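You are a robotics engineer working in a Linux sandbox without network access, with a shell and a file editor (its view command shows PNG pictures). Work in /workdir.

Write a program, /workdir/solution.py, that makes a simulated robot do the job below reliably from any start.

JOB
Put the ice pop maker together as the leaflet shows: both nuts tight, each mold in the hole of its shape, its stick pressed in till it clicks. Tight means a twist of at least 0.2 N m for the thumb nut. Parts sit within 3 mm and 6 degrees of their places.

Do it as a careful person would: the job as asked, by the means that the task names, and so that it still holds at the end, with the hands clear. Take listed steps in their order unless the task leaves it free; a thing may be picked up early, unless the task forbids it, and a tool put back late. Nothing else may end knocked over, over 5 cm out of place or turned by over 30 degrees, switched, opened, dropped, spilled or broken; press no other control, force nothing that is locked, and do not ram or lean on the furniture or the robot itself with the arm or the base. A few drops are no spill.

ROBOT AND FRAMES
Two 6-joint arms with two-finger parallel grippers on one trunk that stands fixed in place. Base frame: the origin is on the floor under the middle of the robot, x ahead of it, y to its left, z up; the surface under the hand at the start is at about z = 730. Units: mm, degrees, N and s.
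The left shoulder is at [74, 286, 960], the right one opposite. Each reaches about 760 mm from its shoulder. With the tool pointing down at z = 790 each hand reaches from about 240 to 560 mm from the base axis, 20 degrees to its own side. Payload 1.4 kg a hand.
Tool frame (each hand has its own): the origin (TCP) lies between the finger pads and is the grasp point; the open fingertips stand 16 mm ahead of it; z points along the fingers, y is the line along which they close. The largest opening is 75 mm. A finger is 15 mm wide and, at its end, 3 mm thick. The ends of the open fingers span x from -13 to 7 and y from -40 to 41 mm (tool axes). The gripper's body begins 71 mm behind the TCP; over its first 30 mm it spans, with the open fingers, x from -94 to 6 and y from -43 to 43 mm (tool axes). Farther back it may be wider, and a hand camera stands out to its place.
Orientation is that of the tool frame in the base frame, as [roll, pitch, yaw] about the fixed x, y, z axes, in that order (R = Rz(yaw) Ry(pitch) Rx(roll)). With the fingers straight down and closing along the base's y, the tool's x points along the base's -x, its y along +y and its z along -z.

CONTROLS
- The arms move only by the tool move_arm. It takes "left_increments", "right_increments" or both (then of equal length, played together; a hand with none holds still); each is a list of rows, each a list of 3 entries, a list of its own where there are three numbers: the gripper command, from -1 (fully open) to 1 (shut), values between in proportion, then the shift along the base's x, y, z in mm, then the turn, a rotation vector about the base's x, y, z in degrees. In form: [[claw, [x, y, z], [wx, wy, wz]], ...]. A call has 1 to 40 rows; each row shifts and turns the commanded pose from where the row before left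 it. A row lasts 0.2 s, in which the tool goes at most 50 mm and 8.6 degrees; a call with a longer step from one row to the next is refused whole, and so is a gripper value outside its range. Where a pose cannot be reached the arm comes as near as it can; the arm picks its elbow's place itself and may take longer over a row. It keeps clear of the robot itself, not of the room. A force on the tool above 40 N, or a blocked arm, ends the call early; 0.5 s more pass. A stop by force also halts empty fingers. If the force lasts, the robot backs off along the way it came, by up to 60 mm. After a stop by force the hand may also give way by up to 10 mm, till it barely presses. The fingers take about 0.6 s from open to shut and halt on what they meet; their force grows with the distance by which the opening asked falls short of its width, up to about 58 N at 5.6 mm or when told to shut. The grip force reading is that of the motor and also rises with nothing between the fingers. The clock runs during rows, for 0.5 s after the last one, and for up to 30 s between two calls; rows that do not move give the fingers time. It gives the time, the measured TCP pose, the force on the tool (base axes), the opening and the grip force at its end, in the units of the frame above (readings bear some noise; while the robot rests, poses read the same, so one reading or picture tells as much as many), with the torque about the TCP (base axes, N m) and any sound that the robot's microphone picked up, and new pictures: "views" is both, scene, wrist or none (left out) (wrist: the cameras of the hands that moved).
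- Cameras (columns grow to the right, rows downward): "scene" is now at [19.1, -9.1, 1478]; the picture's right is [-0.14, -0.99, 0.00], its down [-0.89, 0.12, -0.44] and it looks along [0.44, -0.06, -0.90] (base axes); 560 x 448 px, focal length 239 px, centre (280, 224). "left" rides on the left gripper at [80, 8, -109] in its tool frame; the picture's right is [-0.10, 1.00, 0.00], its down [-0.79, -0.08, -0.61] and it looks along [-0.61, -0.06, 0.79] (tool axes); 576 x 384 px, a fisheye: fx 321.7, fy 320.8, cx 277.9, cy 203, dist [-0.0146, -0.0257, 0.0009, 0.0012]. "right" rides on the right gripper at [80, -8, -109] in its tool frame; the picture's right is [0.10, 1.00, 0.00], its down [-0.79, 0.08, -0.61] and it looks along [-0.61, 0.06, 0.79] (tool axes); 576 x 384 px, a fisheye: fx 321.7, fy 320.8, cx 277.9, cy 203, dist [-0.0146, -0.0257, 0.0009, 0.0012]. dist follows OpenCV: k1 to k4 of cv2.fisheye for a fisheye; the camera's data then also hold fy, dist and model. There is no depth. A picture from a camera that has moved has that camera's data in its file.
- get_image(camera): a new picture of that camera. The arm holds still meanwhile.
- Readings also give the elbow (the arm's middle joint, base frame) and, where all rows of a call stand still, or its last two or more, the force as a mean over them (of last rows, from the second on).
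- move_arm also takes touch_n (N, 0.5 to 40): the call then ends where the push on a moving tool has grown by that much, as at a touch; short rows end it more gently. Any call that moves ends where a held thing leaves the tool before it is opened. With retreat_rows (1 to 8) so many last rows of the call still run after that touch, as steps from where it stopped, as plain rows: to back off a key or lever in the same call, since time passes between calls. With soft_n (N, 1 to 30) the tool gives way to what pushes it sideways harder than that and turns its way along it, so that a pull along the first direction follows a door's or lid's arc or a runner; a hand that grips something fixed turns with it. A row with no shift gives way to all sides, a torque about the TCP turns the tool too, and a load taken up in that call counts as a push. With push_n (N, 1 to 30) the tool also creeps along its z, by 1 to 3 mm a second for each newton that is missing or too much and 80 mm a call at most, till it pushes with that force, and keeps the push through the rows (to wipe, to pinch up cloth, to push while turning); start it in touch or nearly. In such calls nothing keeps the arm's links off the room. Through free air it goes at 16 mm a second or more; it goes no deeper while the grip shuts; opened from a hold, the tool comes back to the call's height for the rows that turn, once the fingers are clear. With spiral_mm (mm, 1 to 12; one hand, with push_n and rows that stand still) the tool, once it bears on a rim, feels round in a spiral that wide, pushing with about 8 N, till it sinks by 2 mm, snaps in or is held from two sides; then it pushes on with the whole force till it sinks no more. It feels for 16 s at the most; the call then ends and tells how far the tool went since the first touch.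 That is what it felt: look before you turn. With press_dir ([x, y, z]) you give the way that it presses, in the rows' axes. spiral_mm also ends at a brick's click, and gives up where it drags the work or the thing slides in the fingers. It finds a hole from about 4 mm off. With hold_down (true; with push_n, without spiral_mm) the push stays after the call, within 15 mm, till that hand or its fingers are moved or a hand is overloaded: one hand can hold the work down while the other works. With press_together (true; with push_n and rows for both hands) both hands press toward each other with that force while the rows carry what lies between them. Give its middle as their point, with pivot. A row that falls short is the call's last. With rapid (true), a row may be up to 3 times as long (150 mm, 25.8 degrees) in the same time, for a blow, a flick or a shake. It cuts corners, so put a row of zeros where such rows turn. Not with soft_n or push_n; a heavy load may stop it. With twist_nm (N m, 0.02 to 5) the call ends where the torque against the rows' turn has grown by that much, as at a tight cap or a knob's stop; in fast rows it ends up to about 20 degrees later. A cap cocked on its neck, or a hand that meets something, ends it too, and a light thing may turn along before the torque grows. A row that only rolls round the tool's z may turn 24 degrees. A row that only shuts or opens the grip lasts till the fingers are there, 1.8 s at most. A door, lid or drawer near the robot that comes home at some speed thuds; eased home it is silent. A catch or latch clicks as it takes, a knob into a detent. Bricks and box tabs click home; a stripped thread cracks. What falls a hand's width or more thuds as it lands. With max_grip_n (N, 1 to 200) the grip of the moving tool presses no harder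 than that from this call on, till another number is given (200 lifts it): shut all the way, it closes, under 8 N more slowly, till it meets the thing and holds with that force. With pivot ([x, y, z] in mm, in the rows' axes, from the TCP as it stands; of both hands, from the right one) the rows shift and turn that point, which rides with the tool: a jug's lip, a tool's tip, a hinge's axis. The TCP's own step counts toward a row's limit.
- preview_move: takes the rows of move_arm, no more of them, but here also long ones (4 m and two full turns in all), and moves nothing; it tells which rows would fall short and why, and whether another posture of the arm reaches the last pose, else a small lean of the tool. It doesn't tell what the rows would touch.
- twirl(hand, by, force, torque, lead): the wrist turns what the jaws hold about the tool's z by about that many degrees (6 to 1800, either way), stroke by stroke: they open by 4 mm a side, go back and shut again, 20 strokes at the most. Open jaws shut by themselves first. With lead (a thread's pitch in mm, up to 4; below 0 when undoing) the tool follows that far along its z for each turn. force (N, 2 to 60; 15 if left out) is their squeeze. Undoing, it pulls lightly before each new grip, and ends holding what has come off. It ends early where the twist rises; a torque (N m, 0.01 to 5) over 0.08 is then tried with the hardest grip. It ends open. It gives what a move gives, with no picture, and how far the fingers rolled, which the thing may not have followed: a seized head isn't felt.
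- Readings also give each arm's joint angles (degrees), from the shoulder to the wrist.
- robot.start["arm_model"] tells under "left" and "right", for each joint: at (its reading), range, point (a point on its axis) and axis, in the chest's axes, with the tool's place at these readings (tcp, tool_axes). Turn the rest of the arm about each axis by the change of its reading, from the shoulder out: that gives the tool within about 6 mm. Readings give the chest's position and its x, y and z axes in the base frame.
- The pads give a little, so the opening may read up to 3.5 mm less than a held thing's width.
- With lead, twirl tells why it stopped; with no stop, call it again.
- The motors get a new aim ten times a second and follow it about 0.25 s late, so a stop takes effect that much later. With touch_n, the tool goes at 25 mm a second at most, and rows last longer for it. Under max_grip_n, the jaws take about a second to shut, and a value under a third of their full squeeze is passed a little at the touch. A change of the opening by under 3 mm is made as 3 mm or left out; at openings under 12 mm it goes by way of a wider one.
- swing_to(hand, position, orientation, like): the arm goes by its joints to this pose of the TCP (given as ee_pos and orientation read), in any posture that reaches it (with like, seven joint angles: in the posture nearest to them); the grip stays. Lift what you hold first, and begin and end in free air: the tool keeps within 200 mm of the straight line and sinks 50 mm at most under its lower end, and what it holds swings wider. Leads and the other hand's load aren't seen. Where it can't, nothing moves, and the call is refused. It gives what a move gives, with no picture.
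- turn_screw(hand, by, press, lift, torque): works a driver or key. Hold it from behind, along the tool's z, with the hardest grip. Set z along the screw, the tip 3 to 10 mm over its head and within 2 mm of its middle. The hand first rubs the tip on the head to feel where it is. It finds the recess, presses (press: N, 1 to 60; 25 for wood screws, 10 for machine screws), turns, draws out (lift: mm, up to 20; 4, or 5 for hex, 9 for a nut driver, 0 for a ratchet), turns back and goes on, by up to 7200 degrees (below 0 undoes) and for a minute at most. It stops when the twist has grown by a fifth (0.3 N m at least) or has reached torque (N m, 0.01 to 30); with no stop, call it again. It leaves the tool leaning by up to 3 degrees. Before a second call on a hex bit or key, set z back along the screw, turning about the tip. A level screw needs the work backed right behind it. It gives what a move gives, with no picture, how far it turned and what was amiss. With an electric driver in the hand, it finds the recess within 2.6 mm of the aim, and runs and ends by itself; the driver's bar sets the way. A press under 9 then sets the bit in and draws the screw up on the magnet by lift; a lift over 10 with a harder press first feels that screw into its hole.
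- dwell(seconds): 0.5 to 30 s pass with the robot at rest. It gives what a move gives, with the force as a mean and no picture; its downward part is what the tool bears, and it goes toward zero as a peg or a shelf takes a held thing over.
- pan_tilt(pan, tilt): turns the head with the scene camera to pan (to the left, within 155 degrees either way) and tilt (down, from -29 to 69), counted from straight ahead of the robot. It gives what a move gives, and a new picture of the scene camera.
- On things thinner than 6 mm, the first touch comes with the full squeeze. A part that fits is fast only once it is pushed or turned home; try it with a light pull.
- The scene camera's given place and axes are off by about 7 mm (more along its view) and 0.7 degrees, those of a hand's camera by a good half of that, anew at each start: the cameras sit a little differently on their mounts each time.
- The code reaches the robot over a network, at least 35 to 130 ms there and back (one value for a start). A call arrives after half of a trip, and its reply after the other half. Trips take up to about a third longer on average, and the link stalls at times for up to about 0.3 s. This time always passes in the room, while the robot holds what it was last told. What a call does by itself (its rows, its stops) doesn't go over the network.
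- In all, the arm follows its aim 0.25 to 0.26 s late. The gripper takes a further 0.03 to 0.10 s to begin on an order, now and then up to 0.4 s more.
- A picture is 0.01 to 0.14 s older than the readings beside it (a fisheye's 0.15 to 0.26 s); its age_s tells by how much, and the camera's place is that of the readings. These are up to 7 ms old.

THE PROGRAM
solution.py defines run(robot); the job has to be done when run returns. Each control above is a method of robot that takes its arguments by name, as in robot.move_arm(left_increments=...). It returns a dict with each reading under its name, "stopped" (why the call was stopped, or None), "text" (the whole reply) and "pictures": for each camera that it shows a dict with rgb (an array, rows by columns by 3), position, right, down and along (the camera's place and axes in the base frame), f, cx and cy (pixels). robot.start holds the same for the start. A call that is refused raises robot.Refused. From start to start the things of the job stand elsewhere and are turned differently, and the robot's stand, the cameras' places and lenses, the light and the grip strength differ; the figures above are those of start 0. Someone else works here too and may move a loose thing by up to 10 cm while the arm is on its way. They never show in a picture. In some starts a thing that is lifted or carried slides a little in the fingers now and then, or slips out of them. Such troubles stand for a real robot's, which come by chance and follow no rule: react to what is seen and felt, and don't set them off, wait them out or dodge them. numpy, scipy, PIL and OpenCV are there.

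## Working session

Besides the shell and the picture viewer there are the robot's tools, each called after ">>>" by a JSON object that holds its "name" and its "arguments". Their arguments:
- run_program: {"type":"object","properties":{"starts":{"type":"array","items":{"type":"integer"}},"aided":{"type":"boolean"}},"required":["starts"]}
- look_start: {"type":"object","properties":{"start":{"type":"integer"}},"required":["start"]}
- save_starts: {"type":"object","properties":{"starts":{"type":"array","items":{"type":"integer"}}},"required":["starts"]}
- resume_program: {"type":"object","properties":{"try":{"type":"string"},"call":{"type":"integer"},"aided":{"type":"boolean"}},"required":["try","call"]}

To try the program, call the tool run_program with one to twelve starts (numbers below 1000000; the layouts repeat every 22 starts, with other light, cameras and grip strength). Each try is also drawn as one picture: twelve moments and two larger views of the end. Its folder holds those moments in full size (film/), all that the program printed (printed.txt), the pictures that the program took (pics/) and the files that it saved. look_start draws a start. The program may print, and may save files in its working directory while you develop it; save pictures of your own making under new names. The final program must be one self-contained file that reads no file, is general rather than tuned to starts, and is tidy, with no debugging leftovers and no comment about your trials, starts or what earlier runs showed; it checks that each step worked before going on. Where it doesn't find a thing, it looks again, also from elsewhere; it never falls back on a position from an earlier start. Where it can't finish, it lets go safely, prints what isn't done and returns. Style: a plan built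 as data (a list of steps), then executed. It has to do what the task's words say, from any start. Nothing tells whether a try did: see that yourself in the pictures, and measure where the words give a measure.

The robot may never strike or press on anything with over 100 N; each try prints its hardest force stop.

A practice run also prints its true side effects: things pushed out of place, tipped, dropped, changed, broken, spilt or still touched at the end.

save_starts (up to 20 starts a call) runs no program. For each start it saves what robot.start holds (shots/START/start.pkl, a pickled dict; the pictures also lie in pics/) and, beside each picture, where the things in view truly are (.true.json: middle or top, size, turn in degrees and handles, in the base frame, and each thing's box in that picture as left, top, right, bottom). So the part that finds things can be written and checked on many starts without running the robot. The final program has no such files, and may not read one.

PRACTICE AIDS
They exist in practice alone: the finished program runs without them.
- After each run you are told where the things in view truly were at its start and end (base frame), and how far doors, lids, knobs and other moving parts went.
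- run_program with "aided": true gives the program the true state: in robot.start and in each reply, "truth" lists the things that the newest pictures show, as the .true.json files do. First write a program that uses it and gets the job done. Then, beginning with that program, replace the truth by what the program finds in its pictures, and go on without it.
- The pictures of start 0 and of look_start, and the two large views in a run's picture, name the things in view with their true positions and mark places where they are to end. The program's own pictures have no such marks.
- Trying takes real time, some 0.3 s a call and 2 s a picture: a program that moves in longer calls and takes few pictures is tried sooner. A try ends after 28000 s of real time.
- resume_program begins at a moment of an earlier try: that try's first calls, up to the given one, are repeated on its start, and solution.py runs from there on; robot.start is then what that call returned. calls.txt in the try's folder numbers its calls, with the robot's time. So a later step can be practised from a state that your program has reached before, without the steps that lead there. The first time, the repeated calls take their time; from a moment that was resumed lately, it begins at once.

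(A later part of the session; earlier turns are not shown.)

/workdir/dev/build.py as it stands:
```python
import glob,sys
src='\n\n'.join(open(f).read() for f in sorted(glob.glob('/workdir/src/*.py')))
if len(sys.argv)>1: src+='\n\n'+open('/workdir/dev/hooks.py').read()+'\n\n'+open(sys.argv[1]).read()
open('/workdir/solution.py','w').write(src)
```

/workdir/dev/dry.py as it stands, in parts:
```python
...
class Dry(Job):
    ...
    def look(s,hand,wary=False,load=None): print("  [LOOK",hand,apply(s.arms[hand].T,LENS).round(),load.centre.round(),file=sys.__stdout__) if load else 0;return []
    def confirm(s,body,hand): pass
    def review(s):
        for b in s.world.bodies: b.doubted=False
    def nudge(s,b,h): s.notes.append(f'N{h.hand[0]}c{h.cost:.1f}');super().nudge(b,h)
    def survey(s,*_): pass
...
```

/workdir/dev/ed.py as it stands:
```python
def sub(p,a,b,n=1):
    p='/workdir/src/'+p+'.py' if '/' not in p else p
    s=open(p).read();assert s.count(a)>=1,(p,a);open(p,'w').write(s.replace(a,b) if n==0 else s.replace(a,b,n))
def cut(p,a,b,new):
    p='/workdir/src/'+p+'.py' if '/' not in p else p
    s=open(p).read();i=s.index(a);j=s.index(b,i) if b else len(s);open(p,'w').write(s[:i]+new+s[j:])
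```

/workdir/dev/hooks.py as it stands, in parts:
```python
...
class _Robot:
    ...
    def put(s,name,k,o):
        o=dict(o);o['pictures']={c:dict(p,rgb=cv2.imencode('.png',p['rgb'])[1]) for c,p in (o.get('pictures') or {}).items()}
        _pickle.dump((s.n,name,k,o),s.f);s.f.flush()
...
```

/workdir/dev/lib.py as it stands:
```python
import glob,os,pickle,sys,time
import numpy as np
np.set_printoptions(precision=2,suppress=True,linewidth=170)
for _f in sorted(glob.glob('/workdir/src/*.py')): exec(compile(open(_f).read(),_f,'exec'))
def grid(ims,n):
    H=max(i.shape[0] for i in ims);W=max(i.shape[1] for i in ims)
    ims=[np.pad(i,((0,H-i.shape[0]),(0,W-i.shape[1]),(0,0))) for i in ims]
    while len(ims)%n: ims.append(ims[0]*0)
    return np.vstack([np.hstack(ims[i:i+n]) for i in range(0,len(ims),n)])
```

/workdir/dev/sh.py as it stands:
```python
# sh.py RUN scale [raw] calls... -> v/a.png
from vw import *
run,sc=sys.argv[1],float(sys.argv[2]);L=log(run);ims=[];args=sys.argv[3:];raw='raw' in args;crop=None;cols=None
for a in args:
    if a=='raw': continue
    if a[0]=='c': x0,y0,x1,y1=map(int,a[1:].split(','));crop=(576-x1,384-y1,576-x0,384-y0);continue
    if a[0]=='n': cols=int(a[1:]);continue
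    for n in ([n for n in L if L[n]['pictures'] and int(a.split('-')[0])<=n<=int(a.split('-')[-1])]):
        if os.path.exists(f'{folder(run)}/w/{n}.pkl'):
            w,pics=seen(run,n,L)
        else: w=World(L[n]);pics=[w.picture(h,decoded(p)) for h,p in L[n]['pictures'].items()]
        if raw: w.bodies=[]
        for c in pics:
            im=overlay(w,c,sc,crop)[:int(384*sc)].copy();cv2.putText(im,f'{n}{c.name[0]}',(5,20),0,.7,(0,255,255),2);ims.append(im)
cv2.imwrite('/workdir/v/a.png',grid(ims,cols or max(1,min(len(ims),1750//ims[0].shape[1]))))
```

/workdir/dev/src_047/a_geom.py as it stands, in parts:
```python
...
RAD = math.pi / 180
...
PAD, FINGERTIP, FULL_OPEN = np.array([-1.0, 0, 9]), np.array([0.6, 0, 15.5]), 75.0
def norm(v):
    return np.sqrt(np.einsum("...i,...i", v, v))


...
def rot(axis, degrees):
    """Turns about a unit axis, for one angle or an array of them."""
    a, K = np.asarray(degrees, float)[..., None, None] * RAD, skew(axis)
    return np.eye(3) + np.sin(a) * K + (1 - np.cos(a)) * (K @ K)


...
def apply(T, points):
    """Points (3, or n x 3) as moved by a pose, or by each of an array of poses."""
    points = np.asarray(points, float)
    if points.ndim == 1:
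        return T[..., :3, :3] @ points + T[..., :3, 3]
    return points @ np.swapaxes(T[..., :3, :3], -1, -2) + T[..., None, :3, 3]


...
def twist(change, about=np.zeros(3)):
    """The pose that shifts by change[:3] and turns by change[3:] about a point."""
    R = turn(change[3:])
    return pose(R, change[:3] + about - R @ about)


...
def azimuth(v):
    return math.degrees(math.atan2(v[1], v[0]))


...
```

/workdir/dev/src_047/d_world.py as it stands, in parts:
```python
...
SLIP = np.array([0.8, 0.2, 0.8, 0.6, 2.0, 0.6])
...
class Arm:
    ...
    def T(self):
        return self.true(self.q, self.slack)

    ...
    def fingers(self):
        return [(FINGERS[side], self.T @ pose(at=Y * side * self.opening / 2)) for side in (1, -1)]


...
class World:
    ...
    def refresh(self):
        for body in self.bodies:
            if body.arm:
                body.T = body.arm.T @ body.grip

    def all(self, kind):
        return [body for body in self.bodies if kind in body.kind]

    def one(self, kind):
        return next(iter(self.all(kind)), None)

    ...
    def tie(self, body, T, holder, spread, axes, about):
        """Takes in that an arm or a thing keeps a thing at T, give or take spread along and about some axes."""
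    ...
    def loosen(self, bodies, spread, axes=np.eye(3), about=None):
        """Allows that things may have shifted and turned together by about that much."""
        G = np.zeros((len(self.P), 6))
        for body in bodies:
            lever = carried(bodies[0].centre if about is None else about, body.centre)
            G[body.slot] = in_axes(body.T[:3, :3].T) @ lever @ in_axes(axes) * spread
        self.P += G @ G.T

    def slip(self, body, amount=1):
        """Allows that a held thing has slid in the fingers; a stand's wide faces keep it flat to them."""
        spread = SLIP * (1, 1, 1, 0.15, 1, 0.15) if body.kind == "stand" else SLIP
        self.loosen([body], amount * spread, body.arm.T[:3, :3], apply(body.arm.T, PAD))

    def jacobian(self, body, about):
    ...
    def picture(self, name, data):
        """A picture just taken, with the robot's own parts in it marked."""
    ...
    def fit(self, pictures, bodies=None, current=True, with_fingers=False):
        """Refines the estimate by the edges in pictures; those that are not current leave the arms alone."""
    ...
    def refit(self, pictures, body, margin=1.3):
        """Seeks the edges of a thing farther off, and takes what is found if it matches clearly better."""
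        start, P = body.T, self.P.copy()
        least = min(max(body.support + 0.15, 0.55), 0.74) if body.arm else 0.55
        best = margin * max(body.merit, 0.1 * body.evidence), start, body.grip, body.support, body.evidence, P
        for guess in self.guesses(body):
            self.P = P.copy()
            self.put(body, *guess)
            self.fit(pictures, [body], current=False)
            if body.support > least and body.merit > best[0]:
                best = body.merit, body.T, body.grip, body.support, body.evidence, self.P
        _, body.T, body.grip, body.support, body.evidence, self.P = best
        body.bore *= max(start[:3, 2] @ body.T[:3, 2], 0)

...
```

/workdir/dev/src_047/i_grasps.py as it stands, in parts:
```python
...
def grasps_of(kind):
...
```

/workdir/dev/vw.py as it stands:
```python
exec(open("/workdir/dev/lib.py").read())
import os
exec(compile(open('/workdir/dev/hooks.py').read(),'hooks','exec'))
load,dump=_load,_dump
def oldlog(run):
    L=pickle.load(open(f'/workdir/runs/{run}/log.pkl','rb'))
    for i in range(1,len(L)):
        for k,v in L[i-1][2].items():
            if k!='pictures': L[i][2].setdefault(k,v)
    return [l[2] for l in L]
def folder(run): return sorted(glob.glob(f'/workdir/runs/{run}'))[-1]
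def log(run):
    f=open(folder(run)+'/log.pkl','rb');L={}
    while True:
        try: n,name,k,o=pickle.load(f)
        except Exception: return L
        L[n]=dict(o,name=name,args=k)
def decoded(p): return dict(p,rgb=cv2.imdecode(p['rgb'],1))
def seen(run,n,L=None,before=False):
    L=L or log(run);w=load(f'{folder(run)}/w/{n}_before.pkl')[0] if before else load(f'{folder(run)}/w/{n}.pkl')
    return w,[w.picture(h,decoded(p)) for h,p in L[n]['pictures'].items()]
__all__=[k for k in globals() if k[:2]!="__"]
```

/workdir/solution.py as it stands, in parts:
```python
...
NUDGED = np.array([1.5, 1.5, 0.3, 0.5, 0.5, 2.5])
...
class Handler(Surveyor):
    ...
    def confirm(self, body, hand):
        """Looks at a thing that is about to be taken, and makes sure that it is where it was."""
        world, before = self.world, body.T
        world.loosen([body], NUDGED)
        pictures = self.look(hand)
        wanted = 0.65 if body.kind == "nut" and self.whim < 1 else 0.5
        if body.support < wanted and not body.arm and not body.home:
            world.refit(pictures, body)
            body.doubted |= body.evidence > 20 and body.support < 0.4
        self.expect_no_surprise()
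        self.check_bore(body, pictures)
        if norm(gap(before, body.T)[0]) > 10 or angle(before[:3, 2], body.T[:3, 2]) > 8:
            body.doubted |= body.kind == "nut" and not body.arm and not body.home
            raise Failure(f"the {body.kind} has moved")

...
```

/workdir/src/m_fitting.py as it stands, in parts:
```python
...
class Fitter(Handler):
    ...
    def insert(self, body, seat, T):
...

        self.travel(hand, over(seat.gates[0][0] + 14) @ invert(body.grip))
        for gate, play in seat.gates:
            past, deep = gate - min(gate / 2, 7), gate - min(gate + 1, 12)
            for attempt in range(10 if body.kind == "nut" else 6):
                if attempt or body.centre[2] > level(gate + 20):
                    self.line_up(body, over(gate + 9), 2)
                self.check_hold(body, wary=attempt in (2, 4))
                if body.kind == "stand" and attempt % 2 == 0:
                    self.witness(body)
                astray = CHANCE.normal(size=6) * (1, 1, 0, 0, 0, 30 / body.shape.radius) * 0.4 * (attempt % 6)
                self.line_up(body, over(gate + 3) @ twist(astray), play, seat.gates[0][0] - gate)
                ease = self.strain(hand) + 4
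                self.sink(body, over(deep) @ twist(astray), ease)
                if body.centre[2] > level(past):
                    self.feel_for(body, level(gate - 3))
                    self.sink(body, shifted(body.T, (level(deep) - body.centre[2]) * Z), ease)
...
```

```bash
cd /workdir/dev; export OMP_NUM_THREADS=1 OPENBLAS_NUM_THREADS=1; cat > t126.py <<'EOF'
# stand relative to socket: estimate and truth
from vw import *
run=sys.argv[1];L=log(run);a,b=map(int,sys.argv[2].split('-'))
for n in range(a,b+1):
    if not os.path.exists(f'{folder(run)}/w/{n}.pkl'): continue
    w=load(f'{folder(run)}/w/{n}.pkl');base=w.one('base');st=[x for x in w.all('stand') if x.arm]
    if not st: continue
    st=st[0];tr=L[n].get('truth',[])
    tb=[t for t in tr if 'base' in t['name']];ts=min([t for t in tr if 'stand' in t['name']],key=lambda t:norm(t['centre']-st.centre),default=None)
    if not tb or not ts: continue
    tb=tb[0];R=rot(Z,tb['yaw']);rel=R.T@(np.array(ts['centre'])-tb['centre'])
    Rb=base.T[:3,:3]*np.array([1,1,1]);s=np.sign(Rb[:,0]@R[:,0]);Rb=Rb*np.array([s,s,1])
    e=Rb.T@(st.centre-base.centre);ez=Rb.T@st.T[:3,2]
    print(n,list(L[n]['pictures']),'est',e.round(1),'yaw %.1f'%((azimuth(Rb.T@st.T[:3,0])+90)%180-90),'lean',(ez[:2]/RAD).round(1),'| true',rel.round(1),'yaw %.1f'%((ts['yaw']-tb['yaw']+90)%180-90),np.round(ts.get('size'),1),'base yaw %.1f'%tb['yaw'],np.round(tb['centre'],1))
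print(ts)
EOF
python3 t126.py 048_start101 67-267; python3 t126.py 048_start65 49-262 | head -24; python3 sh.py 048_start101 1.5 n2 69 72 103 104 129 130
```

```text
67 ['right'] est [395.8 123.2  59.5] yaw -2.3 lean [ 0.7 -3.3] | true [394.7 127.3  59. ] yaw -2.0 [12. 56. 88.] base yaw -88.0 [444. -59. 747.]
69 ['right'] est [-117.6   -4.2   79.4] yaw 3.7 lean [ 1.  -2.8] | true [-117.1   -1.9   77. ] yaw 0.0 [12. 56. 88.] base yaw -88.0 [444. -59. 747.]
71 ['left'] est [-116.8   -1.9   76. ] yaw 3.8 lean [-0.3  1.4] | true [-117.1   -1.9   77. ] yaw 0.0 [12. 56. 88.] base yaw -88.0 [444. -59. 747.]
85 ['right'] est [-118.9   -1.    71.3] yaw 0.0 lean [ 0.2 -1. ] | true [-117.1   -0.9   71. ] yaw -3.0 [12. 56. 88.] base yaw -88.0 [444. -59. 747.]
101 ['right'] est [-117.7   -0.4   69.9] yaw 0.5 lean [0.3 0.2] | true [-116.1    0.1   70. ] yaw -3.0 [12. 56. 88.] base yaw -88.0 [444. -59. 747.]
103 ['left'] est [-116.8   -0.8   69. ] yaw 0.3 lean [-0.3  1.3] | true [-115.1    0.    70. ] yaw -3.0 [12. 56. 88.] base yaw -88.0 [444. -59. 747.]
117 ['right'] est [-117.7    0.    68.1] yaw -0.2 lean [-0.1  1.7] | true [-116.1   -1.9   69. ] yaw -3.0 [12. 56. 88.] base yaw -88.0 [444. -59. 747.]
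127 ['right'] est [-117.    -1.1   66.8] yaw -0.3 lean [-0.6  0.8] | true [-115.2   -3.    68. ] yaw -3.0 [12. 56. 88.] base yaw -88.0 [444. -59. 747.]
129 ['left'] est [-117.4   -1.6   66.5] yaw -0.3 lean [-0.7  0.9] | true [-115.2   -4.    68. ] yaw -3.0 [12. 56. 88.] base yaw -88.0 [444. -59. 747.]
150 ['right'] est [-116.3   -1.2   65.5] yaw 0.2 lean [ 0.4 -3.4] | true [-115.1   -1.    65. ] yaw -3.0 [12. 56. 88.] base yaw -88.0 [444. -59. 747.]
167 ['right'] est [-114.9    2.    78.4] yaw -0.6 lean [0.1 2.3] | true [-113.1   -0.1   79. ] yaw -4.0 [12. 56. 88.] base yaw -88.0 [445. -59. 747.]
169 ['left'] est [-114.4   -0.2   77.1] yaw -1.1 lean [-0.8  2.5] | true [-113.1   -1.1   79. ] yaw -3.0 [12. 56. 88.] base yaw -88.0 [445. -59. 747.]
184 ['right'] est [-117.5    0.8   70.7] yaw -0.7 lean [ 0.2 -2.5] | true [-117.1    0.1   70. ] yaw -3.0 [12. 56. 88.] base yaw -88.0 [445. -59. 747.]
194 ['right'] est [-117.1   -2.    67.7] yaw -0.4 lean [-0.4  0.8] | true [-116.1   -1.9   66. ] yaw -2.0 [12. 56. 88.] base yaw -88.0 [445. -59. 747.]
196 ['left'] est [-117.6   -1.9   63.7] yaw -0.2 lean [-0.6  2.5] | true [-116.1   -1.9   66. ] yaw -2.0 [12. 56. 88.] base yaw -88.0 [445. -59. 747.]
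209 ['right'] est [-117.7    1.4   70.9] yaw -0.6 lean [-0.2 -0.2] | true [-117.1    0.1   72. ] yaw -2.0 [12. 56. 88.] base yaw -88.0 [444. -59. 747.]
222 ['right'] est [-116.4   -3.    67.2] yaw -0.4 lean [-0.4  0.6] | true [-116.2   -3.9   67. ] yaw -1.0 [12. 56. 88.] base yaw -88.0 [444. -59. 747.]
224 ['left'] est [-116.9   -4.7   64.7] yaw -0.3 lean [-0.6  1.3] | true [-116.2   -3.9   67. ] yaw -1.0 [12. 56. 88.] base yaw -88.0 [444. -59. 747.]
236 ['right'] est [-117.5    1.1   70.5] yaw -0.7 lean [-0.5 -1.1] | true [-117.1    0.1   71. ] yaw -2.0 [12. 56. 88.] base yaw -88.0 [444. -59. 747.]
252 ['right'] est [-115.1    1.3   79.1] yaw -1.7 lean [ 0.  -0.3] | true [-115.1   -1.    80. ] yaw -1.0 [12. 56. 88.] base yaw -88.0 [445. -59. 747.]
254 ['left'] est [-114.9   -0.8   78.8] yaw -1.7 lean [-0.3  0.7] | true [-115.1   -1.    80. ] yaw -1.0 [12. 56. 88.] base yaw -88.0 [445. -59. 747.]
{'name': 'end stand', 'centre': [440.0, 56.0, 827.0], 'size': [12.0, 56.0, 88.0], 'yaw': -89.0, 'tilt': 1, 'foot_top_z': [782.0, 871.0]}
49 ['right'] est [387.5 -58.2  57.5] yaw -4.5 lean [ 0.5 -2. ] | true [388.5 -63.3  61. ] yaw -5.0 [12. 56. 88.] base yaw -86.0 [ 415. -111.  747.]
51 ['right'] est [-121.5   -0.6   75.5] yaw 0.5 lean [0.4 0.6] | true [-120.5   -2.6   80. ] yaw 0.0 [12. 56. 88.] base yaw -86.0 [ 415. -111.  747.]
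53 ['left'] est [-120.6   -3.3   78.7] yaw 0.8 lean [-0.2  1. ] | true [-120.5   -2.6   79. ] yaw 0.0 [12. 56. 88.] base yaw -86.0 [ 415. -111.  747.]
66 ['right'] est [-114.9   -0.2   69.6] yaw 0.2 lean [ 0.2 -0.4] | true [-114.2    1.    69. ] yaw -1.0 [12. 56. 88.] base yaw -86.0 [ 415. -111.  747.]
78 ['right'] est [-119.2    0.5   68.6] yaw 0.4 lean [-0.4 -0.9] | true [-118.1    3.2   67. ] yaw -2.0 [12. 56. 88.] base yaw -86.0 [ 415. -111.  747.]
80 ['left'] est [-119.     1.6   66.1] yaw 0.1 lean [-1.   0.4] | true [-118.1    2.2   67. ] yaw -2.0 [12. 56. 88.] base yaw -86.0 [ 415. -111.  747.]
95 ['right'] est [-119.     0.2   68.6] yaw 1.2 lean [-0.1 -1.4] | true [-117.1    2.2   68. ] yaw -2.0 [12. 56. 88.] base yaw -86.0 [ 415. -111.  747.]
104 ['right'] est [-117.    -0.3   68.2] yaw 0.7 lean [-0.3  0.2] | true [-116.2    1.1   67. ] yaw -3.0 [12. 56. 88.] base yaw -86.0 [ 415. -111.  747.]
106 ['left'] est [-116.7    0.7   67.1] yaw 0.7 lean [-0.7  1.2] | true [-116.2    1.1   68. ] yaw -3.0 [12. 56. 88.] base yaw -86.0 [ 415. -111.  747.]
120 ['right'] est [-118.1   -0.3   71.7] yaw 1.8 lean [-0.2 -0.4] | true [-116.2    1.1   70. ] yaw -3.0 [12. 56. 88.] base yaw -86.0 [ 415. -111.  747.]
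135 ['right'] est [-120.3   -1.8   78.7] yaw -0.2 lean [-0.2 -0.9] | true [-118.2    1.2   76. ] yaw -5.0 [12. 56. 88.] base yaw -86.0 [ 415. -111.  747.]
137 ['left'] est [-119.7   -0.3   76.2] yaw -0.4 lean [-0.4  0.3] | true [-117.2    1.2   76. ] yaw -5.0 [12. 56. 88.] base yaw -86.0 [ 415. -111.  747.]
153 ['right'] est [-117.4    1.1   69.1] yaw 0.1 lean [ 0.2 -0.4] | true [-115.2    1.    69. ] yaw -5.0 [12. 56. 88.] base yaw -86.0 [ 415. -111.  747.]
167 ['right'] est [-117.6    1.8   69.8] yaw 0.1 lean [-0.4  0.5] | true [-115.2    1.    71. ] yaw -5.0 [12. 56. 88.] base yaw -86.0 [ 415. -111.  747.]
169 ['left'] est [-118.1    0.4   69.5] yaw 0.1 lean [-0.6  0.7] | true [-116.2    1.1   71. ] yaw -5.0 [12. 56. 88.] base yaw -86.0 [ 415. -111.  747.]
184 ['right'] est [-117.5    1.3   70.8] yaw -0.1 lean [ 0.3 -1. ] | true [-115.2    1.    71. ] yaw -5.0 [12. 56. 88.] base yaw -86.0 [ 415. -111.  747.]
199 ['right'] est [-118.4   -0.4   67.8] yaw -0.0 lean [-0.1  0.2] | true [-116.3    0.1   68. ] yaw -5.0 [12. 56. 88.] base yaw -86.0 [ 415. -111.  747.]
201 ['left'] est [-117.6   -1.1   67.9] yaw -1.9 lean [-2.9  1.3] | true [-116.3    0.1   68. ] yaw -5.0 [12. 56. 88.] base yaw -86.0 [ 415. -111.  747.]
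216 ['right'] est [-117.3    0.7   68.2] yaw 1.5 lean [ 1.7 -0.9] | true [-115.2    1.    68. ] yaw -3.0 [12. 56. 88.] base yaw -86.0 [ 415. -111.  747.]
231 ['right'] est [-117.9    2.5   74.9] yaw -0.0 lean [0.5 0.6] | true [-116.1    2.1   76. ] yaw -5.0 [12. 56. 88.] base yaw -86.0 [ 415. -111.  747.]
233 ['left'] est [-117.8    1.3   74.4] yaw 0.0 lean [0.3 1.2] | true [-116.1    2.1   76. ] yaw -5.0 [12. 56. 88.] base yaw -86.0 [ 415. -111.  747.]
247 ['right'] est [-117.8    0.5   70.8] yaw -0.0 lean [-0.  -0.3] | true [-116.3    0.1   71. ] yaw -5.0 [12. 56. 88.] base yaw -86.0 [ 415. -111.  747.]
261 ['right'] est [-117.6   -1.2   69.3] yaw 0.4 lean [-0.4  0. ] | true [-116.3   -0.9   69. ] yaw -5.0 [12. 56. 88.] base yaw -86.0 [ 415. -111.  747.]
{'name': 'end stand', 'centre': [406.0, 5.0, 816.0], 'size': [12.0, 56.0, 88.0], 'yaw': -91.0, 'tilt': 1, 'foot_top_z': [772.0, 861.0]}
```

View /workdir/v/a.png

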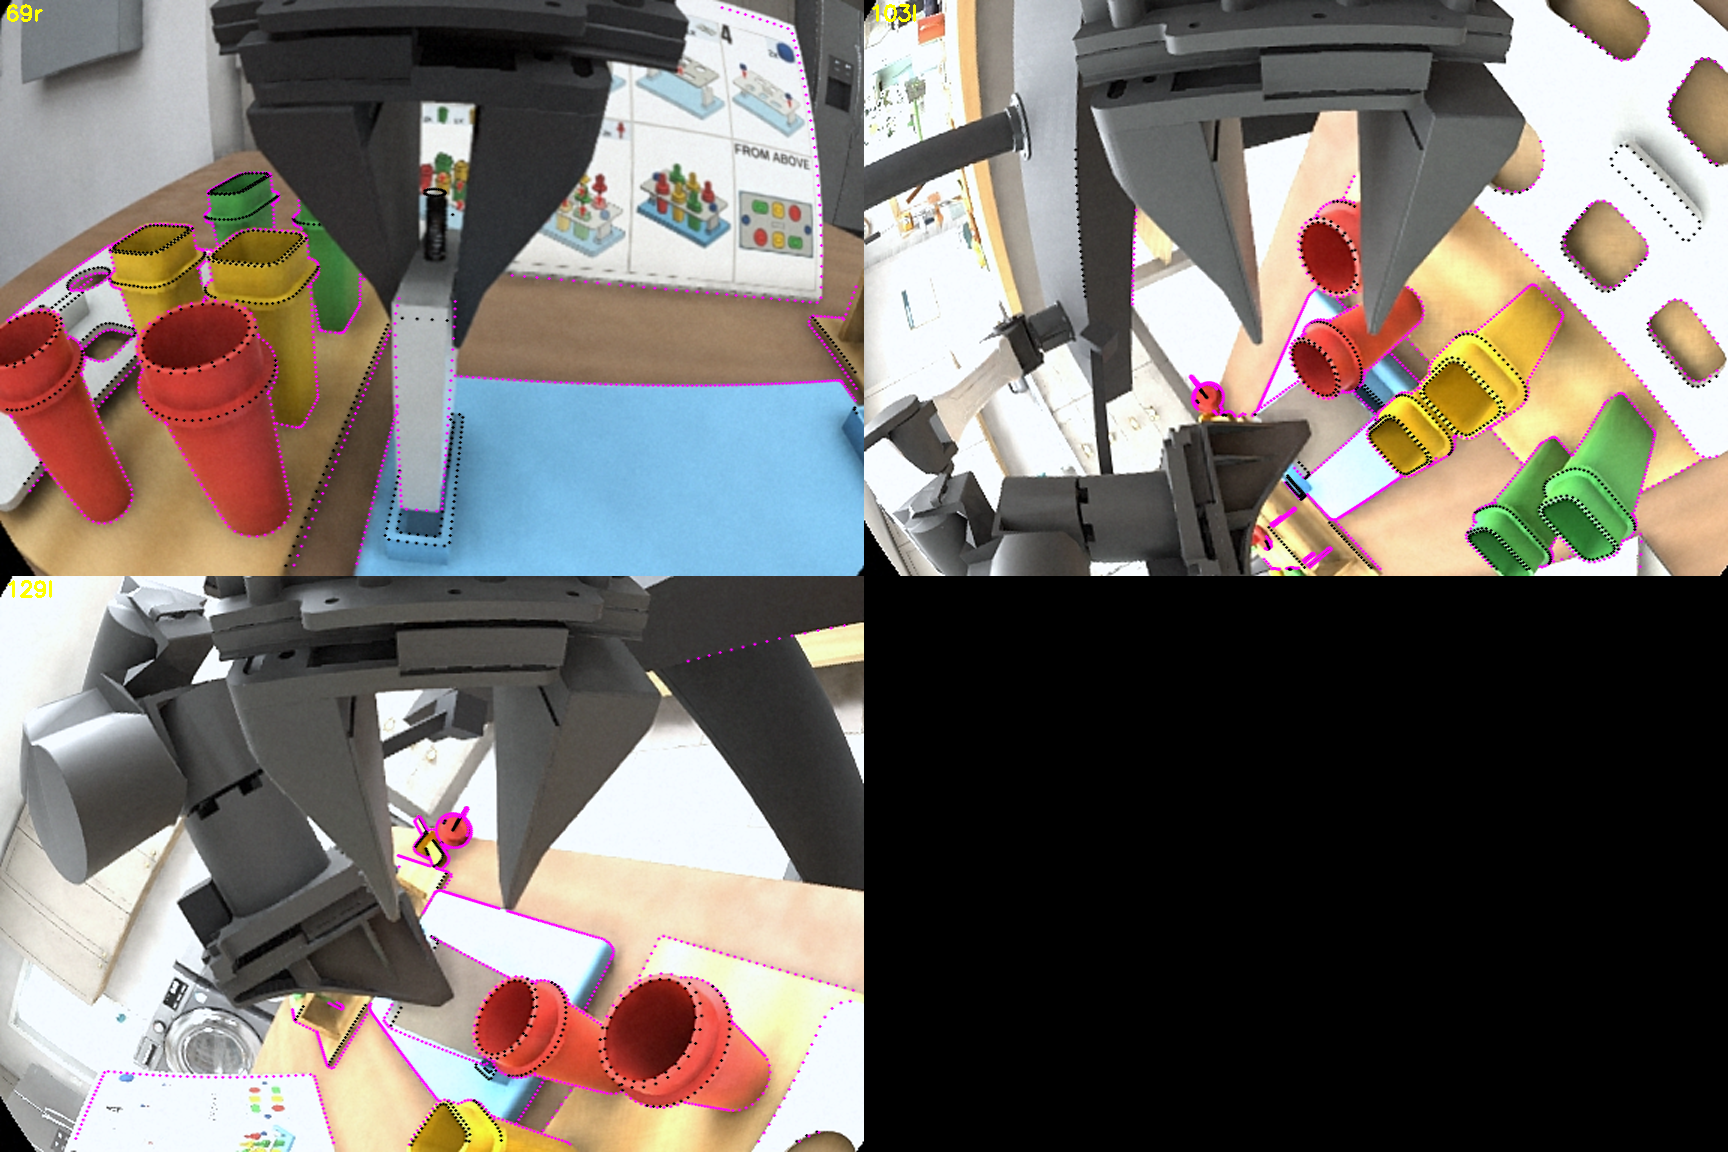

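```bash
cd /workdir/dev; export OMP_NUM_THREADS=1 OPENBLAS_NUM_THREADS=1; sed -n 12,40p vw.py | cut -c1-220; cat > t127.py <<'EOF'
# grip of a held stand at each look (flatness to the fingers), stage by stage for chosen looks
from vw import *
def flat(b):
    G=b.grip;n=G[:3,0]*np.sign(G[1,0]);c=(G[:3,3]-PAD)@n
    return f'n {(n[[0,2]]/RAD).round(1)} y {c:.1f} c {apply(G,b.shape.centre).round(1)} pitch {np.degrees(np.arctan2(G[0,2],-G[2,2])):.1f} {b.support:.2f}/{b.evidence:.0f}'
run=sys.argv[1];L=log(run);a,b=map(int,sys.argv[2].split('-'))
for n in range(a,b+1):
    if not os.path.exists(f'{folder(run)}/w/{n}.pkl'): continue
    w=load(f'{folder(run)}/w/{n}.pkl');st=[x for x in w.all('stand') if x.arm]
    if not st: continue
    print(n,list(L[n]['pictures']),flat(st[0]))
    if str(n) in sys.argv[3:]:
        w,_=load(f'{folder(run)}/w/{n}_before.pkl');st=[x for x in w.all('stand') if x.arm][0]
        pics=[w.picture(h,decoded(p)) for h,p in L[n]['pictures'].items()]
        print('   before',flat(st));w.slip(st);w.fit(pics);print('   fit',flat(st))
        if st.support<.5: w.slip(st,5);w.fit(pics,[st]);print('   fit2',flat(st))
        w.refit(pics,st,1.2);print('   refit',flat(st))
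EOF
python3 t127.py 048_start101 58-130 67 69; python3 t127.py 048_start65 39-140 66 78 135;  python3 t127.py 047_start107 56-180 67
```

```text
def log(run):
    f=open(folder(run)+'/log.pkl','rb');L={}
    while True:
        try: n,name,k,o=pickle.load(f)
        except Exception: return L
        L[n]=dict(o,name=name,args=k)
def decoded(p): return dict(p,rgb=cv2.imdecode(p['rgb'],1))
def seen(run,n,L=None,before=False):
    L=L or log(run);w=load(f'{folder(run)}/w/{n}_before.pkl')[0] if before else load(f'{folder(run)}/w/{n}.pkl')
    return w,[w.picture(h,decoded(p)) for h,p in L[n]['pictures'].items()]
__all__=[k for k in globals() if k[:2]!="__"]
67 ['right'] n [-0.2  0.3] y -0.2 c [ 4.5 -0.2 16.8] pitch -26.5 0.73/78
   before n [0. 0.] y -0.0 c [ 5.9 -0.  17.9] pitch -29.9 0.84/75
   fit n [-0.2  0.3] y -0.2 c [ 4.5 -0.2 16.8] pitch -26.5 0.73/78
   refit n [-0.2  0.3] y -0.2 c [ 4.5 -0.2 16.8] pitch -26.5 0.73/78
69 ['right'] n [ 2.9 -1.8] y 0.6 c [ 6.4  0.3 13.8] pitch -23.5 0.76/73
   before n [-0.2  0.3] y -0.2 c [ 4.5 -0.2 16.8] pitch -26.5 0.73/78
   fit n [-0.2  0.3] y -0.1 c [ 4.7 -0.1 16.7] pitch -27.1 0.66/71
   refit n [-0.2  0.3] y -0.1 c [ 4.7 -0.1 16.7] pitch -27.1 0.66/71
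71 ['left'] n [ 3.3 -1. ] y -0.3 c [ 5.6 -0.5 17.7] pitch -27.7 0.36/54
85 ['right'] n [ 3.3 -1.7] y 1.9 c [ 5.1  1.8 16.7] pitch -26.7 0.76/75
101 ['right'] n [ 3.3 -2.1] y 1.4 c [ 4.8  1.4 16.7] pitch -27.1 0.79/70
103 ['left'] n [ 3.4 -1.5] y 0.9 c [ 5.4  0.7 17.2] pitch -28.1 0.47/38
117 ['right'] n [ 3.3 -1.9] y 1.7 c [ 3.5  1.8 18.6] pitch -29.7 0.77/71
127 ['right'] n [ 3.2 -2. ] y 1.7 c [ 3.3  1.8 18.7] pitch -30.1 0.73/69
129 ['left'] n [ 3.2 -2. ] y 1.7 c [ 3.7  1.8 18.5] pitch -30.1 0.25/42
49 ['right'] n [ 0.  -0.1] y -0.7 c [ 0.8 -0.7 20.9] pitch -13.1 0.72/74
51 ['right'] n [ 0.2 -0.2] y -0.7 c [ 0.2 -0.6 21.7] pitch -13.7 0.59/72
53 ['left'] n [0.6 0.3] y -1.3 c [ 1.8 -1.3 17.7] pitch -14.0 0.73/56
66 ['right'] n [ 1.  -0.7] y -0.7 c [ 2.4 -0.7 16.5] pitch -13.5 0.59/69
   before n [0.6 0.3] y -1.2 c [ 1.5 -1.2 16.6] pitch -14.0 0.73/56
   fit n [ 1.  -0.6] y -0.9 c [ 2.2 -0.9 16.6] pitch -13.4 0.60/70
   refit n [ 1.  -0.6] y -0.9 c [ 2.2 -0.9 16.6] pitch -13.4 0.60/70
78 ['right'] n [ 1.7 -1. ] y -0.1 c [ 2.9 -0.1 15.6] pitch -13.2 0.66/69
   before n [ 1.  -0.7] y -0.7 c [ 2.2 -0.7 14.9] pitch -13.7 0.59/69
   fit n [ 1.7 -1. ] y -0.1 c [ 2.9 -0.1 15.6] pitch -13.2 0.66/69
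   refit n [ 1.7 -1. ] y -0.1 c [ 2.9 -0.1 15.6] pitch -13.2 0.66/69
80 ['left'] n [ 1.4 -0.6] y -0.4 c [ 2.1 -0.4 17.8] pitch -14.3 0.80/48
95 ['right'] n [ 2.5 -1.2] y -0.1 c [ 2.4 -0.1 16.4] pitch -13.6 0.73/70
104 ['right'] n [ 3.  -1.4] y 0.1 c [ 2.1  0.1 16.4] pitch -13.6 0.75/69
106 ['left'] n [ 3.  -1.1] y -0.3 c [ 1.3 -0.3 17.3] pitch -14.5 0.75/50
120 ['right'] n [ 4.6 -1.5] y 0.3 c [ 1.5  0.3 15.8] pitch -14.1 0.77/69
135 ['right'] n [ 4.5 -1.4] y 0.9 c [ 2.5  0.7 13.7] pitch -13.5 0.74/70
   before n [ 4.6 -1.5] y 0.3 c [ 1.5  0.3 15.8] pitch -14.1 0.77/69
   fit n [ 4.5 -1.4] y 0.9 c [ 2.6  0.7 13.7] pitch -13.5 0.74/70
   refit n [ 4.5 -1.4] y 0.9 c [ 2.6  0.7 13.7] pitch -13.5 0.74/70
137 ['left'] n [ 4.3 -1.2] y 0.5 c [ 1.5  0.5 16.2] pitch -14.4 0.73/55
65 ['right'] n [-0.  -0.6] y -0.5 c [ 4.8 -0.3 18.5] pitch -29.2 0.62/76
67 ['right'] n [ 3.  -2.5] y -0.0 c [ 6.9 -0.1 16. ] pitch -26.5 0.76/73
   before n [-0.  -0.6] y -0.5 c [ 4.8 -0.3 18.5] pitch -29.2 0.62/76
   fit n [-0.2 -0.5] y -0.7 c [ 5.2 -0.6 18.3] pitch -28.9 0.56/72
   refit n [ 3.2 -2.5] y 0.1 c [ 6.5 -0.1 15.7] pitch -26.4 0.76/71
83 ['right'] n [ 3.7 -2.8] y 1.5 c [ 6.4  1.4 16.1] pitch -26.6 0.72/70
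98 ['right'] n [ 4. -3.] y 1.6 c [ 7.1  1.3 13.2] pitch -26.3 0.72/70
120 ['right'] n [ 4.1 -2.9] y 1.4 c [ 6.6  1.1 12.6] pitch -27.4 0.71/65
139 ['right'] n [ 4.1 -2.8] y 1.3 c [ 7.1  1.  14.4] pitch -25.5 0.70/68
160 ['right'] n [ 4.4 -3. ] y 1.8 c [ 7.1  1.4 14.8] pitch -25.3 0.71/73
177 ['right'] n [ 4.4 -3. ] y 1.7 c [ 7.5  1.5 16.1] pitch -24.7 0.01/67
179 ['left'] n [0.8 0.6] y -0.6 c [ 9.9 -0.8 15. ] pitch -35.5 0.74/53
```

```bash
cd /workdir/dev; export OMP_NUM_THREADS=1 OPENBLAS_NUM_THREADS=1; grep -n "PAD *=\|PAD,.*=" ../src/*.py | head -3; grep -n -B1 -A6 '"stand"' ../src/i_grasps.py; python3 - <<'EOF'
from vw import *
g=grasps_of('stand');print(np.unique(g.widths), len(g.widths))
EOF
```

```text
../src/a_geom.py:34:PAD, FINGERTIP, FULL_OPEN = np.array([-1.0, 0, 9]), np.array([0.6, 0, 15.5]), 75.0
18-        return [((x + along, -80, 17.5), Y, 22.5, abs(along) / 40) for x in (0, 95) for along in (-20, 0, 20)]
19:    if kind == "stand":
20-        return [((0, y, z), X, 12, abs(y) / 30 + (56 - z) / 60) for y in (-17, 0, 17) for z in (56, 36, 12)] + [
21-            ((0, 0, z), Y, 56, 0.8 + (58 - z) / 60) for z in (58, 35, 12)]
22-    if kind == "plate":
23-        return [((0, 0, z), axis, width, cost + (z - 14) / 4) for z in (14, 16)
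24-                for axis, width, cost in ((Y, 12, 0), (X, 48, 1))]
25-    if kind == "nut":
[12. 56.] 530
```

```bash
cd /workdir/dev; export OMP_NUM_THREADS=1 OPENBLAS_NUM_THREADS=1; PYTHONPATH=. python3 - <<'EOF'
from ed import *
sub('d_world','''        """Allows that a held thing has slid in the fingers; a stand's wide faces keep it flat to them."""
        spread = SLIP * (1, 1, 1, 0.15, 1, 0.15) if body.kind == "stand" else SLIP
        self.loosen([body], amount * spread, body.arm.T[:3, :3], apply(body.arm.T, PAD))
''','''        """Allows that a held thing has slid in the fingers."""
        self.loosen([body], amount * SLIP, body.arm.T[:3, :3], apply(body.arm.T, PAD))
        self.keep_flat(body)

    def keep_flat(self, body):
        """Takes in that a held stand lies midway between the fingers, with two faces flat on them."""
        if body.arm and body.kind == "stand":
            axes, pad = body.arm.T[:3, :3], apply(body.arm.T, PAD)
            face = max(np.vstack([body.T[:3, :2].T, -body.T[:3, :2].T]), key=lambda face: face @ axes[:, 1])
            way = np.r_[(pad - body.centre) @ face * face, np.cross(face, axes[:, 1]) / RAD]
            self.tie(body, twist(way, pad) @ body.T, body.arm, (100, 0.3, 100, 0.15, 100, 0.15), axes, pad)
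''')
sub('d_world','''            self.put(body, *guess)
''','''            self.put(body, *guess)
            self.keep_flat(body)
''')
sub('m_fitting','attempt % 2 == 0:','attempt % 2:')
EOF
cat lib.py | head -5; cat > t128.py <<'EOF'
# replay of the looks at a held stand with the present code: error relative to the base, logged and new
from vw import *
def err(w,st,tr):
    base=w.one('base');tb=[t for t in tr if 'base' in t['name']];ts=min([t for t in tr if 'stand' in t['name']],key=lambda t:norm(t['centre']-st.centre),default=None)
    if not tb or not ts: return
    tb=tb[0];R=rot(Z,tb['yaw']);rel=R.T@(np.array(ts['centre'])-tb['centre']);Rb=base.T[:3,:3];s=np.sign(Rb[:,0]@R[:,0]);Rb=Rb*np.array([s,s,1])
    return np.r_[Rb.T@(st.centre-base.centre)-rel,(azimuth(Rb.T@st.T[:3,0])-ts['yaw']+tb['yaw']+90)%180-90]
for spec in sys.argv[1:]:
  run,r=spec.split(':');L=log(run);a,b=map(int,r.split('-'));prev=None;print(spec)
  for n in range(a,b+1):
    if not os.path.exists(f'{folder(run)}/w/{n}.pkl'): continue
    w0=load(f'{folder(run)}/w/{n}.pkl');st0=[x for x in w0.all('stand') if x.arm]
    if not st0 or st0[0].arm.hand not in L[n]['pictures']: continue
    w,_=load(f'{folder(run)}/w/{n}_before.pkl');st=[x for x in w.all('stand') if x.arm][0]
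    if prev is not None: st.grip=prev;w.refresh()
    pics=[w.picture(h,decoded(p)) for h,p in L[n]['pictures'].items()]
    w.slip(st);w.fit(pics)
    if st.support<.5: w.slip(st,5);w.fit(pics,[st])
    if st.support<.5 or st.evidence>60: w.refit(pics,st,1.2)
    prev=st.grip;tr=L[n].get('truth',[]);e0,e=err(w0,st0[0],tr),err(w,st,tr)
    if e is not None: print(' ',n,'old',e0.round(1),f'{st0[0].support:.2f}','new',e.round(1),f'{st.support:.2f}/{st.evidence:.0f}')
EOF
(python3 t128.py 048_start101:58-130 048_start65:39-140 047_start107:56-170 > /tmp/o1 & python3 t128.py 047_start58:132-230 047_start212:137-225 048_start203:26-62 048_start201:137-172 > /tmp/o2; wait); cat /tmp/o1 /tmp/o2
```

```text
import glob,os,pickle,sys,time
import numpy as np
np.set_printoptions(precision=2,suppress=True,linewidth=170)
for _f in sorted(glob.glob('/workdir/src/*.py')): exec(compile(open(_f).read(),_f,'exec'))
def grid(ims,n):
048_start101:58-130
  67 old [ 1.1 -4.1  0.5 -0.3] 0.73 new [ 1.  -4.   0.5 -0.1] 0.74/76
  69 old [-0.5 -2.3  2.4  3.7] 0.76 new [-0.2  0.8  0.5  0.2] 0.64/70
  85 old [-1.8 -0.1  0.3  3. ] 0.76 new [ 0.1  0.   0.3 -0.7] 0.66/70
  101 old [-1.7 -0.4 -0.1  3.5] 0.79 new [ 0.1  0.3 -0.5 -0.4] 0.62/71
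  117 old [-1.5  2.  -0.9  2.8] 0.77 new [-0.1  1.  -0.9 -0.6] 0.76/69
  127 old [-1.8  1.9 -1.2  2.7] 0.73 new [-0.5  1.2 -1.5 -0.7] 0.78/67
048_start65:39-140
  49 old [-1.   5.1 -3.5  0.5] 0.72 new [-1.2  5.4 -3.8  0.5] 0.73/73
  51 old [-1.   2.  -4.5  0.5] 0.59 new [-1.2  2.4 -4.9  0.5] 0.59/71
  66 old [-0.7 -1.2  0.6  1.2] 0.59 new [-0.8  3.6 -5.4  0.3] 0.58/72
  78 old [-1.2 -2.7  1.6  2.4] 0.66 new [-0.6  2.8 -4.9  0.6] 0.61/71
  95 old [-1.9 -2.   0.6  3.2] 0.73 new [-1.5  2.6 -5.3  0.6] 0.63/70
  104 old [-0.8 -1.4  1.2  3.7] 0.75 new [ 0.   4.5 -6.   0.5] 0.57/70
  120 old [-1.9 -1.4  1.7  4.8] 0.77 new [-1.   4.2 -6.2  0.1] 0.58/70
  135 old [-2.1 -3.1  2.7  4.8] 0.74 new [-0.4  3.2 -6.1  0.2] 0.56/71
047_start107:56-170
  65 old [-0.   1.7 -1.2 -0. ] 0.62 new [-0.2  2.4 -1.7 -0.2] 0.62/75
  67 old [-0.9 -1.9  0.2  3.4] 0.76 new [-0.6  1.5 -1.4 -0.5] 0.58/69
  83 old [-2.2 -1.4  0.5  3.8] 0.72 new [-0.8 -0.  -0.6 -0.8] 0.50/69
  98 old [-1.8 -3.2  2.6  4.3] 0.72 new [ 0.3  0.6 -1.  -0.6] 0.50/71
  120 old [-2.4 -3.1  3.   4.1] 0.71 new [-0.9  0.1 -0.9 -0.8] 0.50/68
  139 old [-2.6 -2.8  2.   4. ] 0.70 new [-0.6  1.4 -0.6 -0.8] 0.49/70
  160 old [-2.4 -1.6  1.2  5.2] 0.71 new [-0.2  2.2 -1.4 -0. ] 0.50/69
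047_start58:132-230
  142 old [-0.7  2.9 -2.1 -0. ] 0.54 new [-0.7  3.2 -2.2 -0. ] 0.53/55
  144 old [-0.4 -1.7  2.3  0.3] 0.79 new [-0.5 -1.5  2.2  0.2] 0.80/39
  161 old [ 0.2 -1.8  1.4 -0.2] 0.83 new [ 0.  -1.4  1.2 -0.2] 0.82/38
  174 old [-0.5 -2.2  1.6  0.1] 0.81 new [-0.6 -2.1  1.6  0.2] 0.83/38
  193 old [-0.2 -1.7  1.2  0.1] 0.80 new [-0.3 -1.6  1.2  0.2] 0.81/38
  208 old [ 0.1 -4.2  2.9 -0.2] 0.83 new [-0.1 -2.3  1.8  0. ] 0.84/41
  225 old [ 0.4 -3.2  2.7 -0.1] 0.81 new [ 0.1 -1.2  1.5  0.2] 0.81/39
047_start212:137-225
  150 old [ 0.   1.3 -1.1  0.3] 0.54 new [ 0.1  1.  -0.8  0.5] 0.54/57
  152 old [-0.6 -0.5  1.6 -0. ] 0.62 new [-0.3 -2.6  3.3  0.4] 0.63/40
  162 old [-0.3 -1.6  0.8 -1.5] 0.61 new [-0.2 -3.2  2.2 -0.9] 0.59/41
  174 old [-0.2 -1.6  1.5 -1.1] 0.58 new [-0.2 -2.3  2.4 -0.5] 0.59/43
  188 old [ 0.1 -1.6  1.3 -0.9] 0.61 new [ 0.  -1.5  2.  -0.1] 0.59/45
  209 old [-0.4 -2.   0.9 -0.9] 0.63 new [-0.8  0.   0.  -0.1] 0.64/47
  220 old [ 0.3 -6.3  4.4 -1.3] 0.63 new [-0.5 -1.2  1.4 -0.4] 0.56/56
048_start203:26-62
  35 old [-0.1  1.4 -0.6 -0.3] 0.70 new [-0.2  1.6 -0.7 -0.4] 0.71/76
  37 old [-0.6  1.9 -1.2  0.3] 0.74 new [-0.7  2.7 -1.7  0.2] 0.76/66
  53 old [ 0.   0.2  0.4 -0.3] 0.76 new [-0.   0.6  0.  -0.4] 0.73/66
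048_start201:137-172
  146 old [ 0.2 -0.8 -0.2  0.1] 0.69 new [ 0.3 -0.8 -0.3  0.1] 0.70/70
  148 old [-0.6  2.3 -0.8 -0.6] 0.84 new [ 0.1  2.4 -0.8 -0.8] 0.83/79
  164 old [ 0.1  1.7 -0.4 -0.3] 0.80 new [ 0.3  1.6 -0.3 -0.2] 0.79/79
```

```bash
cd /workdir/dev; export OMP_NUM_THREADS=1 OPENBLAS_NUM_THREADS=1; PYTHONPATH=. python3 - <<'EOF'
from ed import *
sub('l_handling','''        world.loosen([body], NUDGED)
        pictures = self.look(hand)
''','''        world.loosen([body], NUDGED)
        world.keep_flat(body)
        pictures = self.look(hand)
''')
EOF
(timeout 400 python3 dry.py 19 & timeout 400 python3 dry.py 3; wait) 2>&1 | cut -c1-200; cd ..; diff -r dev/src_047 src; python3 dev/build.py; cp solution.py dev/clean_049.py; rm -rf dev/src_049; cp -r src dev/src_049; awk 'length>120' solution.py | wc -l; python3 -c "import solution; print(len(solution.PLAN))"; grep -n "open(\|pickle\|truth\b" solution.py | head
```

```text
layout 19
layout 3
  LEFT [] cpu 156 sim 833
  LEFT [] cpu 157 sim 879
diff -r dev/src_047/d_world.py src/d_world.py
221,223c221,231
<         """Allows that a held thing has slid in the fingers; a stand's wide faces keep it flat to them."""
<         spread = SLIP * (1, 1, 1, 0.15, 1, 0.15) if body.kind == "stand" else SLIP
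<         self.loosen([body], amount * spread, body.arm.T[:3, :3], apply(body.arm.T, PAD))
---
>         """Allows that a held thing has slid in the fingers."""
>         self.loosen([body], amount * SLIP, body.arm.T[:3, :3], apply(body.arm.T, PAD))
>         self.keep_flat(body)
> 
>     def keep_flat(self, body):
>         """Takes in that a held stand lies midway between the fingers, with two faces flat on them."""
>         if body.arm and body.kind == "stand":
>             axes, pad = body.arm.T[:3, :3], apply(body.arm.T, PAD)
>             face = max(np.vstack([body.T[:3, :2].T, -body.T[:3, :2].T]), key=lambda face: face @ axes[:, 1])
>             way = np.r_[(pad - body.centre) @ face * face, np.cross(face, axes[:, 1]) / RAD]
>             self.tie(body, twist(way, pad) @ body.T, body.arm, (100, 0.3, 100, 0.15, 100, 0.15), axes, pad)
380a389
>             self.keep_flat(body)
diff -r dev/src_047/g_rig.py src/g_rig.py
155,157c155,157
<     def look(self, hand, wary=False):
<         """Takes a picture and refines the estimate by it; wary, if what the hand holds has likely slid."""
<         world, arm, pictures = self.world, self.arms[hand], [self.snap(hand)]
---
>     def look(self, hand, wary=False, load=None):
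>         """Takes a picture and refines the estimate by it; wary, if a load, as a rule its own, has likely slid."""
>         world, pictures, load = self.world, [self.snap(hand)], load or self.arms[hand].load
159,160c159,160
<         if arm.load:
<             world.slip(arm.load)
---
>         if load:
>             world.slip(load)
162,166c162,166
<         if arm.load and arm.load.support < 0.5:
<             world.slip(arm.load, 5)
<             world.fit(pictures, [arm.load])
<         if arm.load and (wary or arm.load.support < 0.5 or arm.load.evidence > 60):
<             world.refit(pictures, arm.load, 1.2)
---
>         if load and load.support < 0.5:
>             world.slip(load, 5)
>             world.fit(pictures, [load])
>         if load and (wary or load.support < 0.5 or load.evidence > 60):
>             world.refit(pictures, load, 1.2)
diff -r dev/src_047/l_handling.py src/l_handling.py
22a23
>         world.keep_flat(body)
102a104,117
> 
>     def witness(self, body):
>         """Lets the free hand look at a held thing from the side, since its own hand sees it only end-on."""
>         hand, points = OTHER[body.arm.hand], apply(body.T, body.shape.skin(120)[0])
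>         poses = self.viewpoints(hand, body.centre[None], 190, 70)
>         if len(poses) and not self.arms[hand].load:
>             eyes, seen = apply(poses, LENS) - body.centre, [in_sight(self.world, T, points).mean() for T in poses]
>             worth = seen * (unit(eyes) @ body.arm.T[:3, 1]) ** 2 * np.minimum(250 / norm(eyes), 1)
>             with contextlib.suppress(NoWay):
>                 self.travel(hand, poses[worth.argmax()], alone=False)
>                 self.world.slip(body, 3)
>                 self.look(hand, wary=True, load=body)
>             self.park(hand)
>             self.expect_no_surprise()
diff -r dev/src_047/m_fitting.py src/m_fitting.py
36a37,38
>                 if body.kind == "stand" and attempt % 2:
>                     self.witness(body)
0
22
605:    """An arm's readings, and the errors that lie between them and the truth."""
1327:            if len(close):  # The arm's controller keeps clear of the platform by the readings, not by the truth.
```

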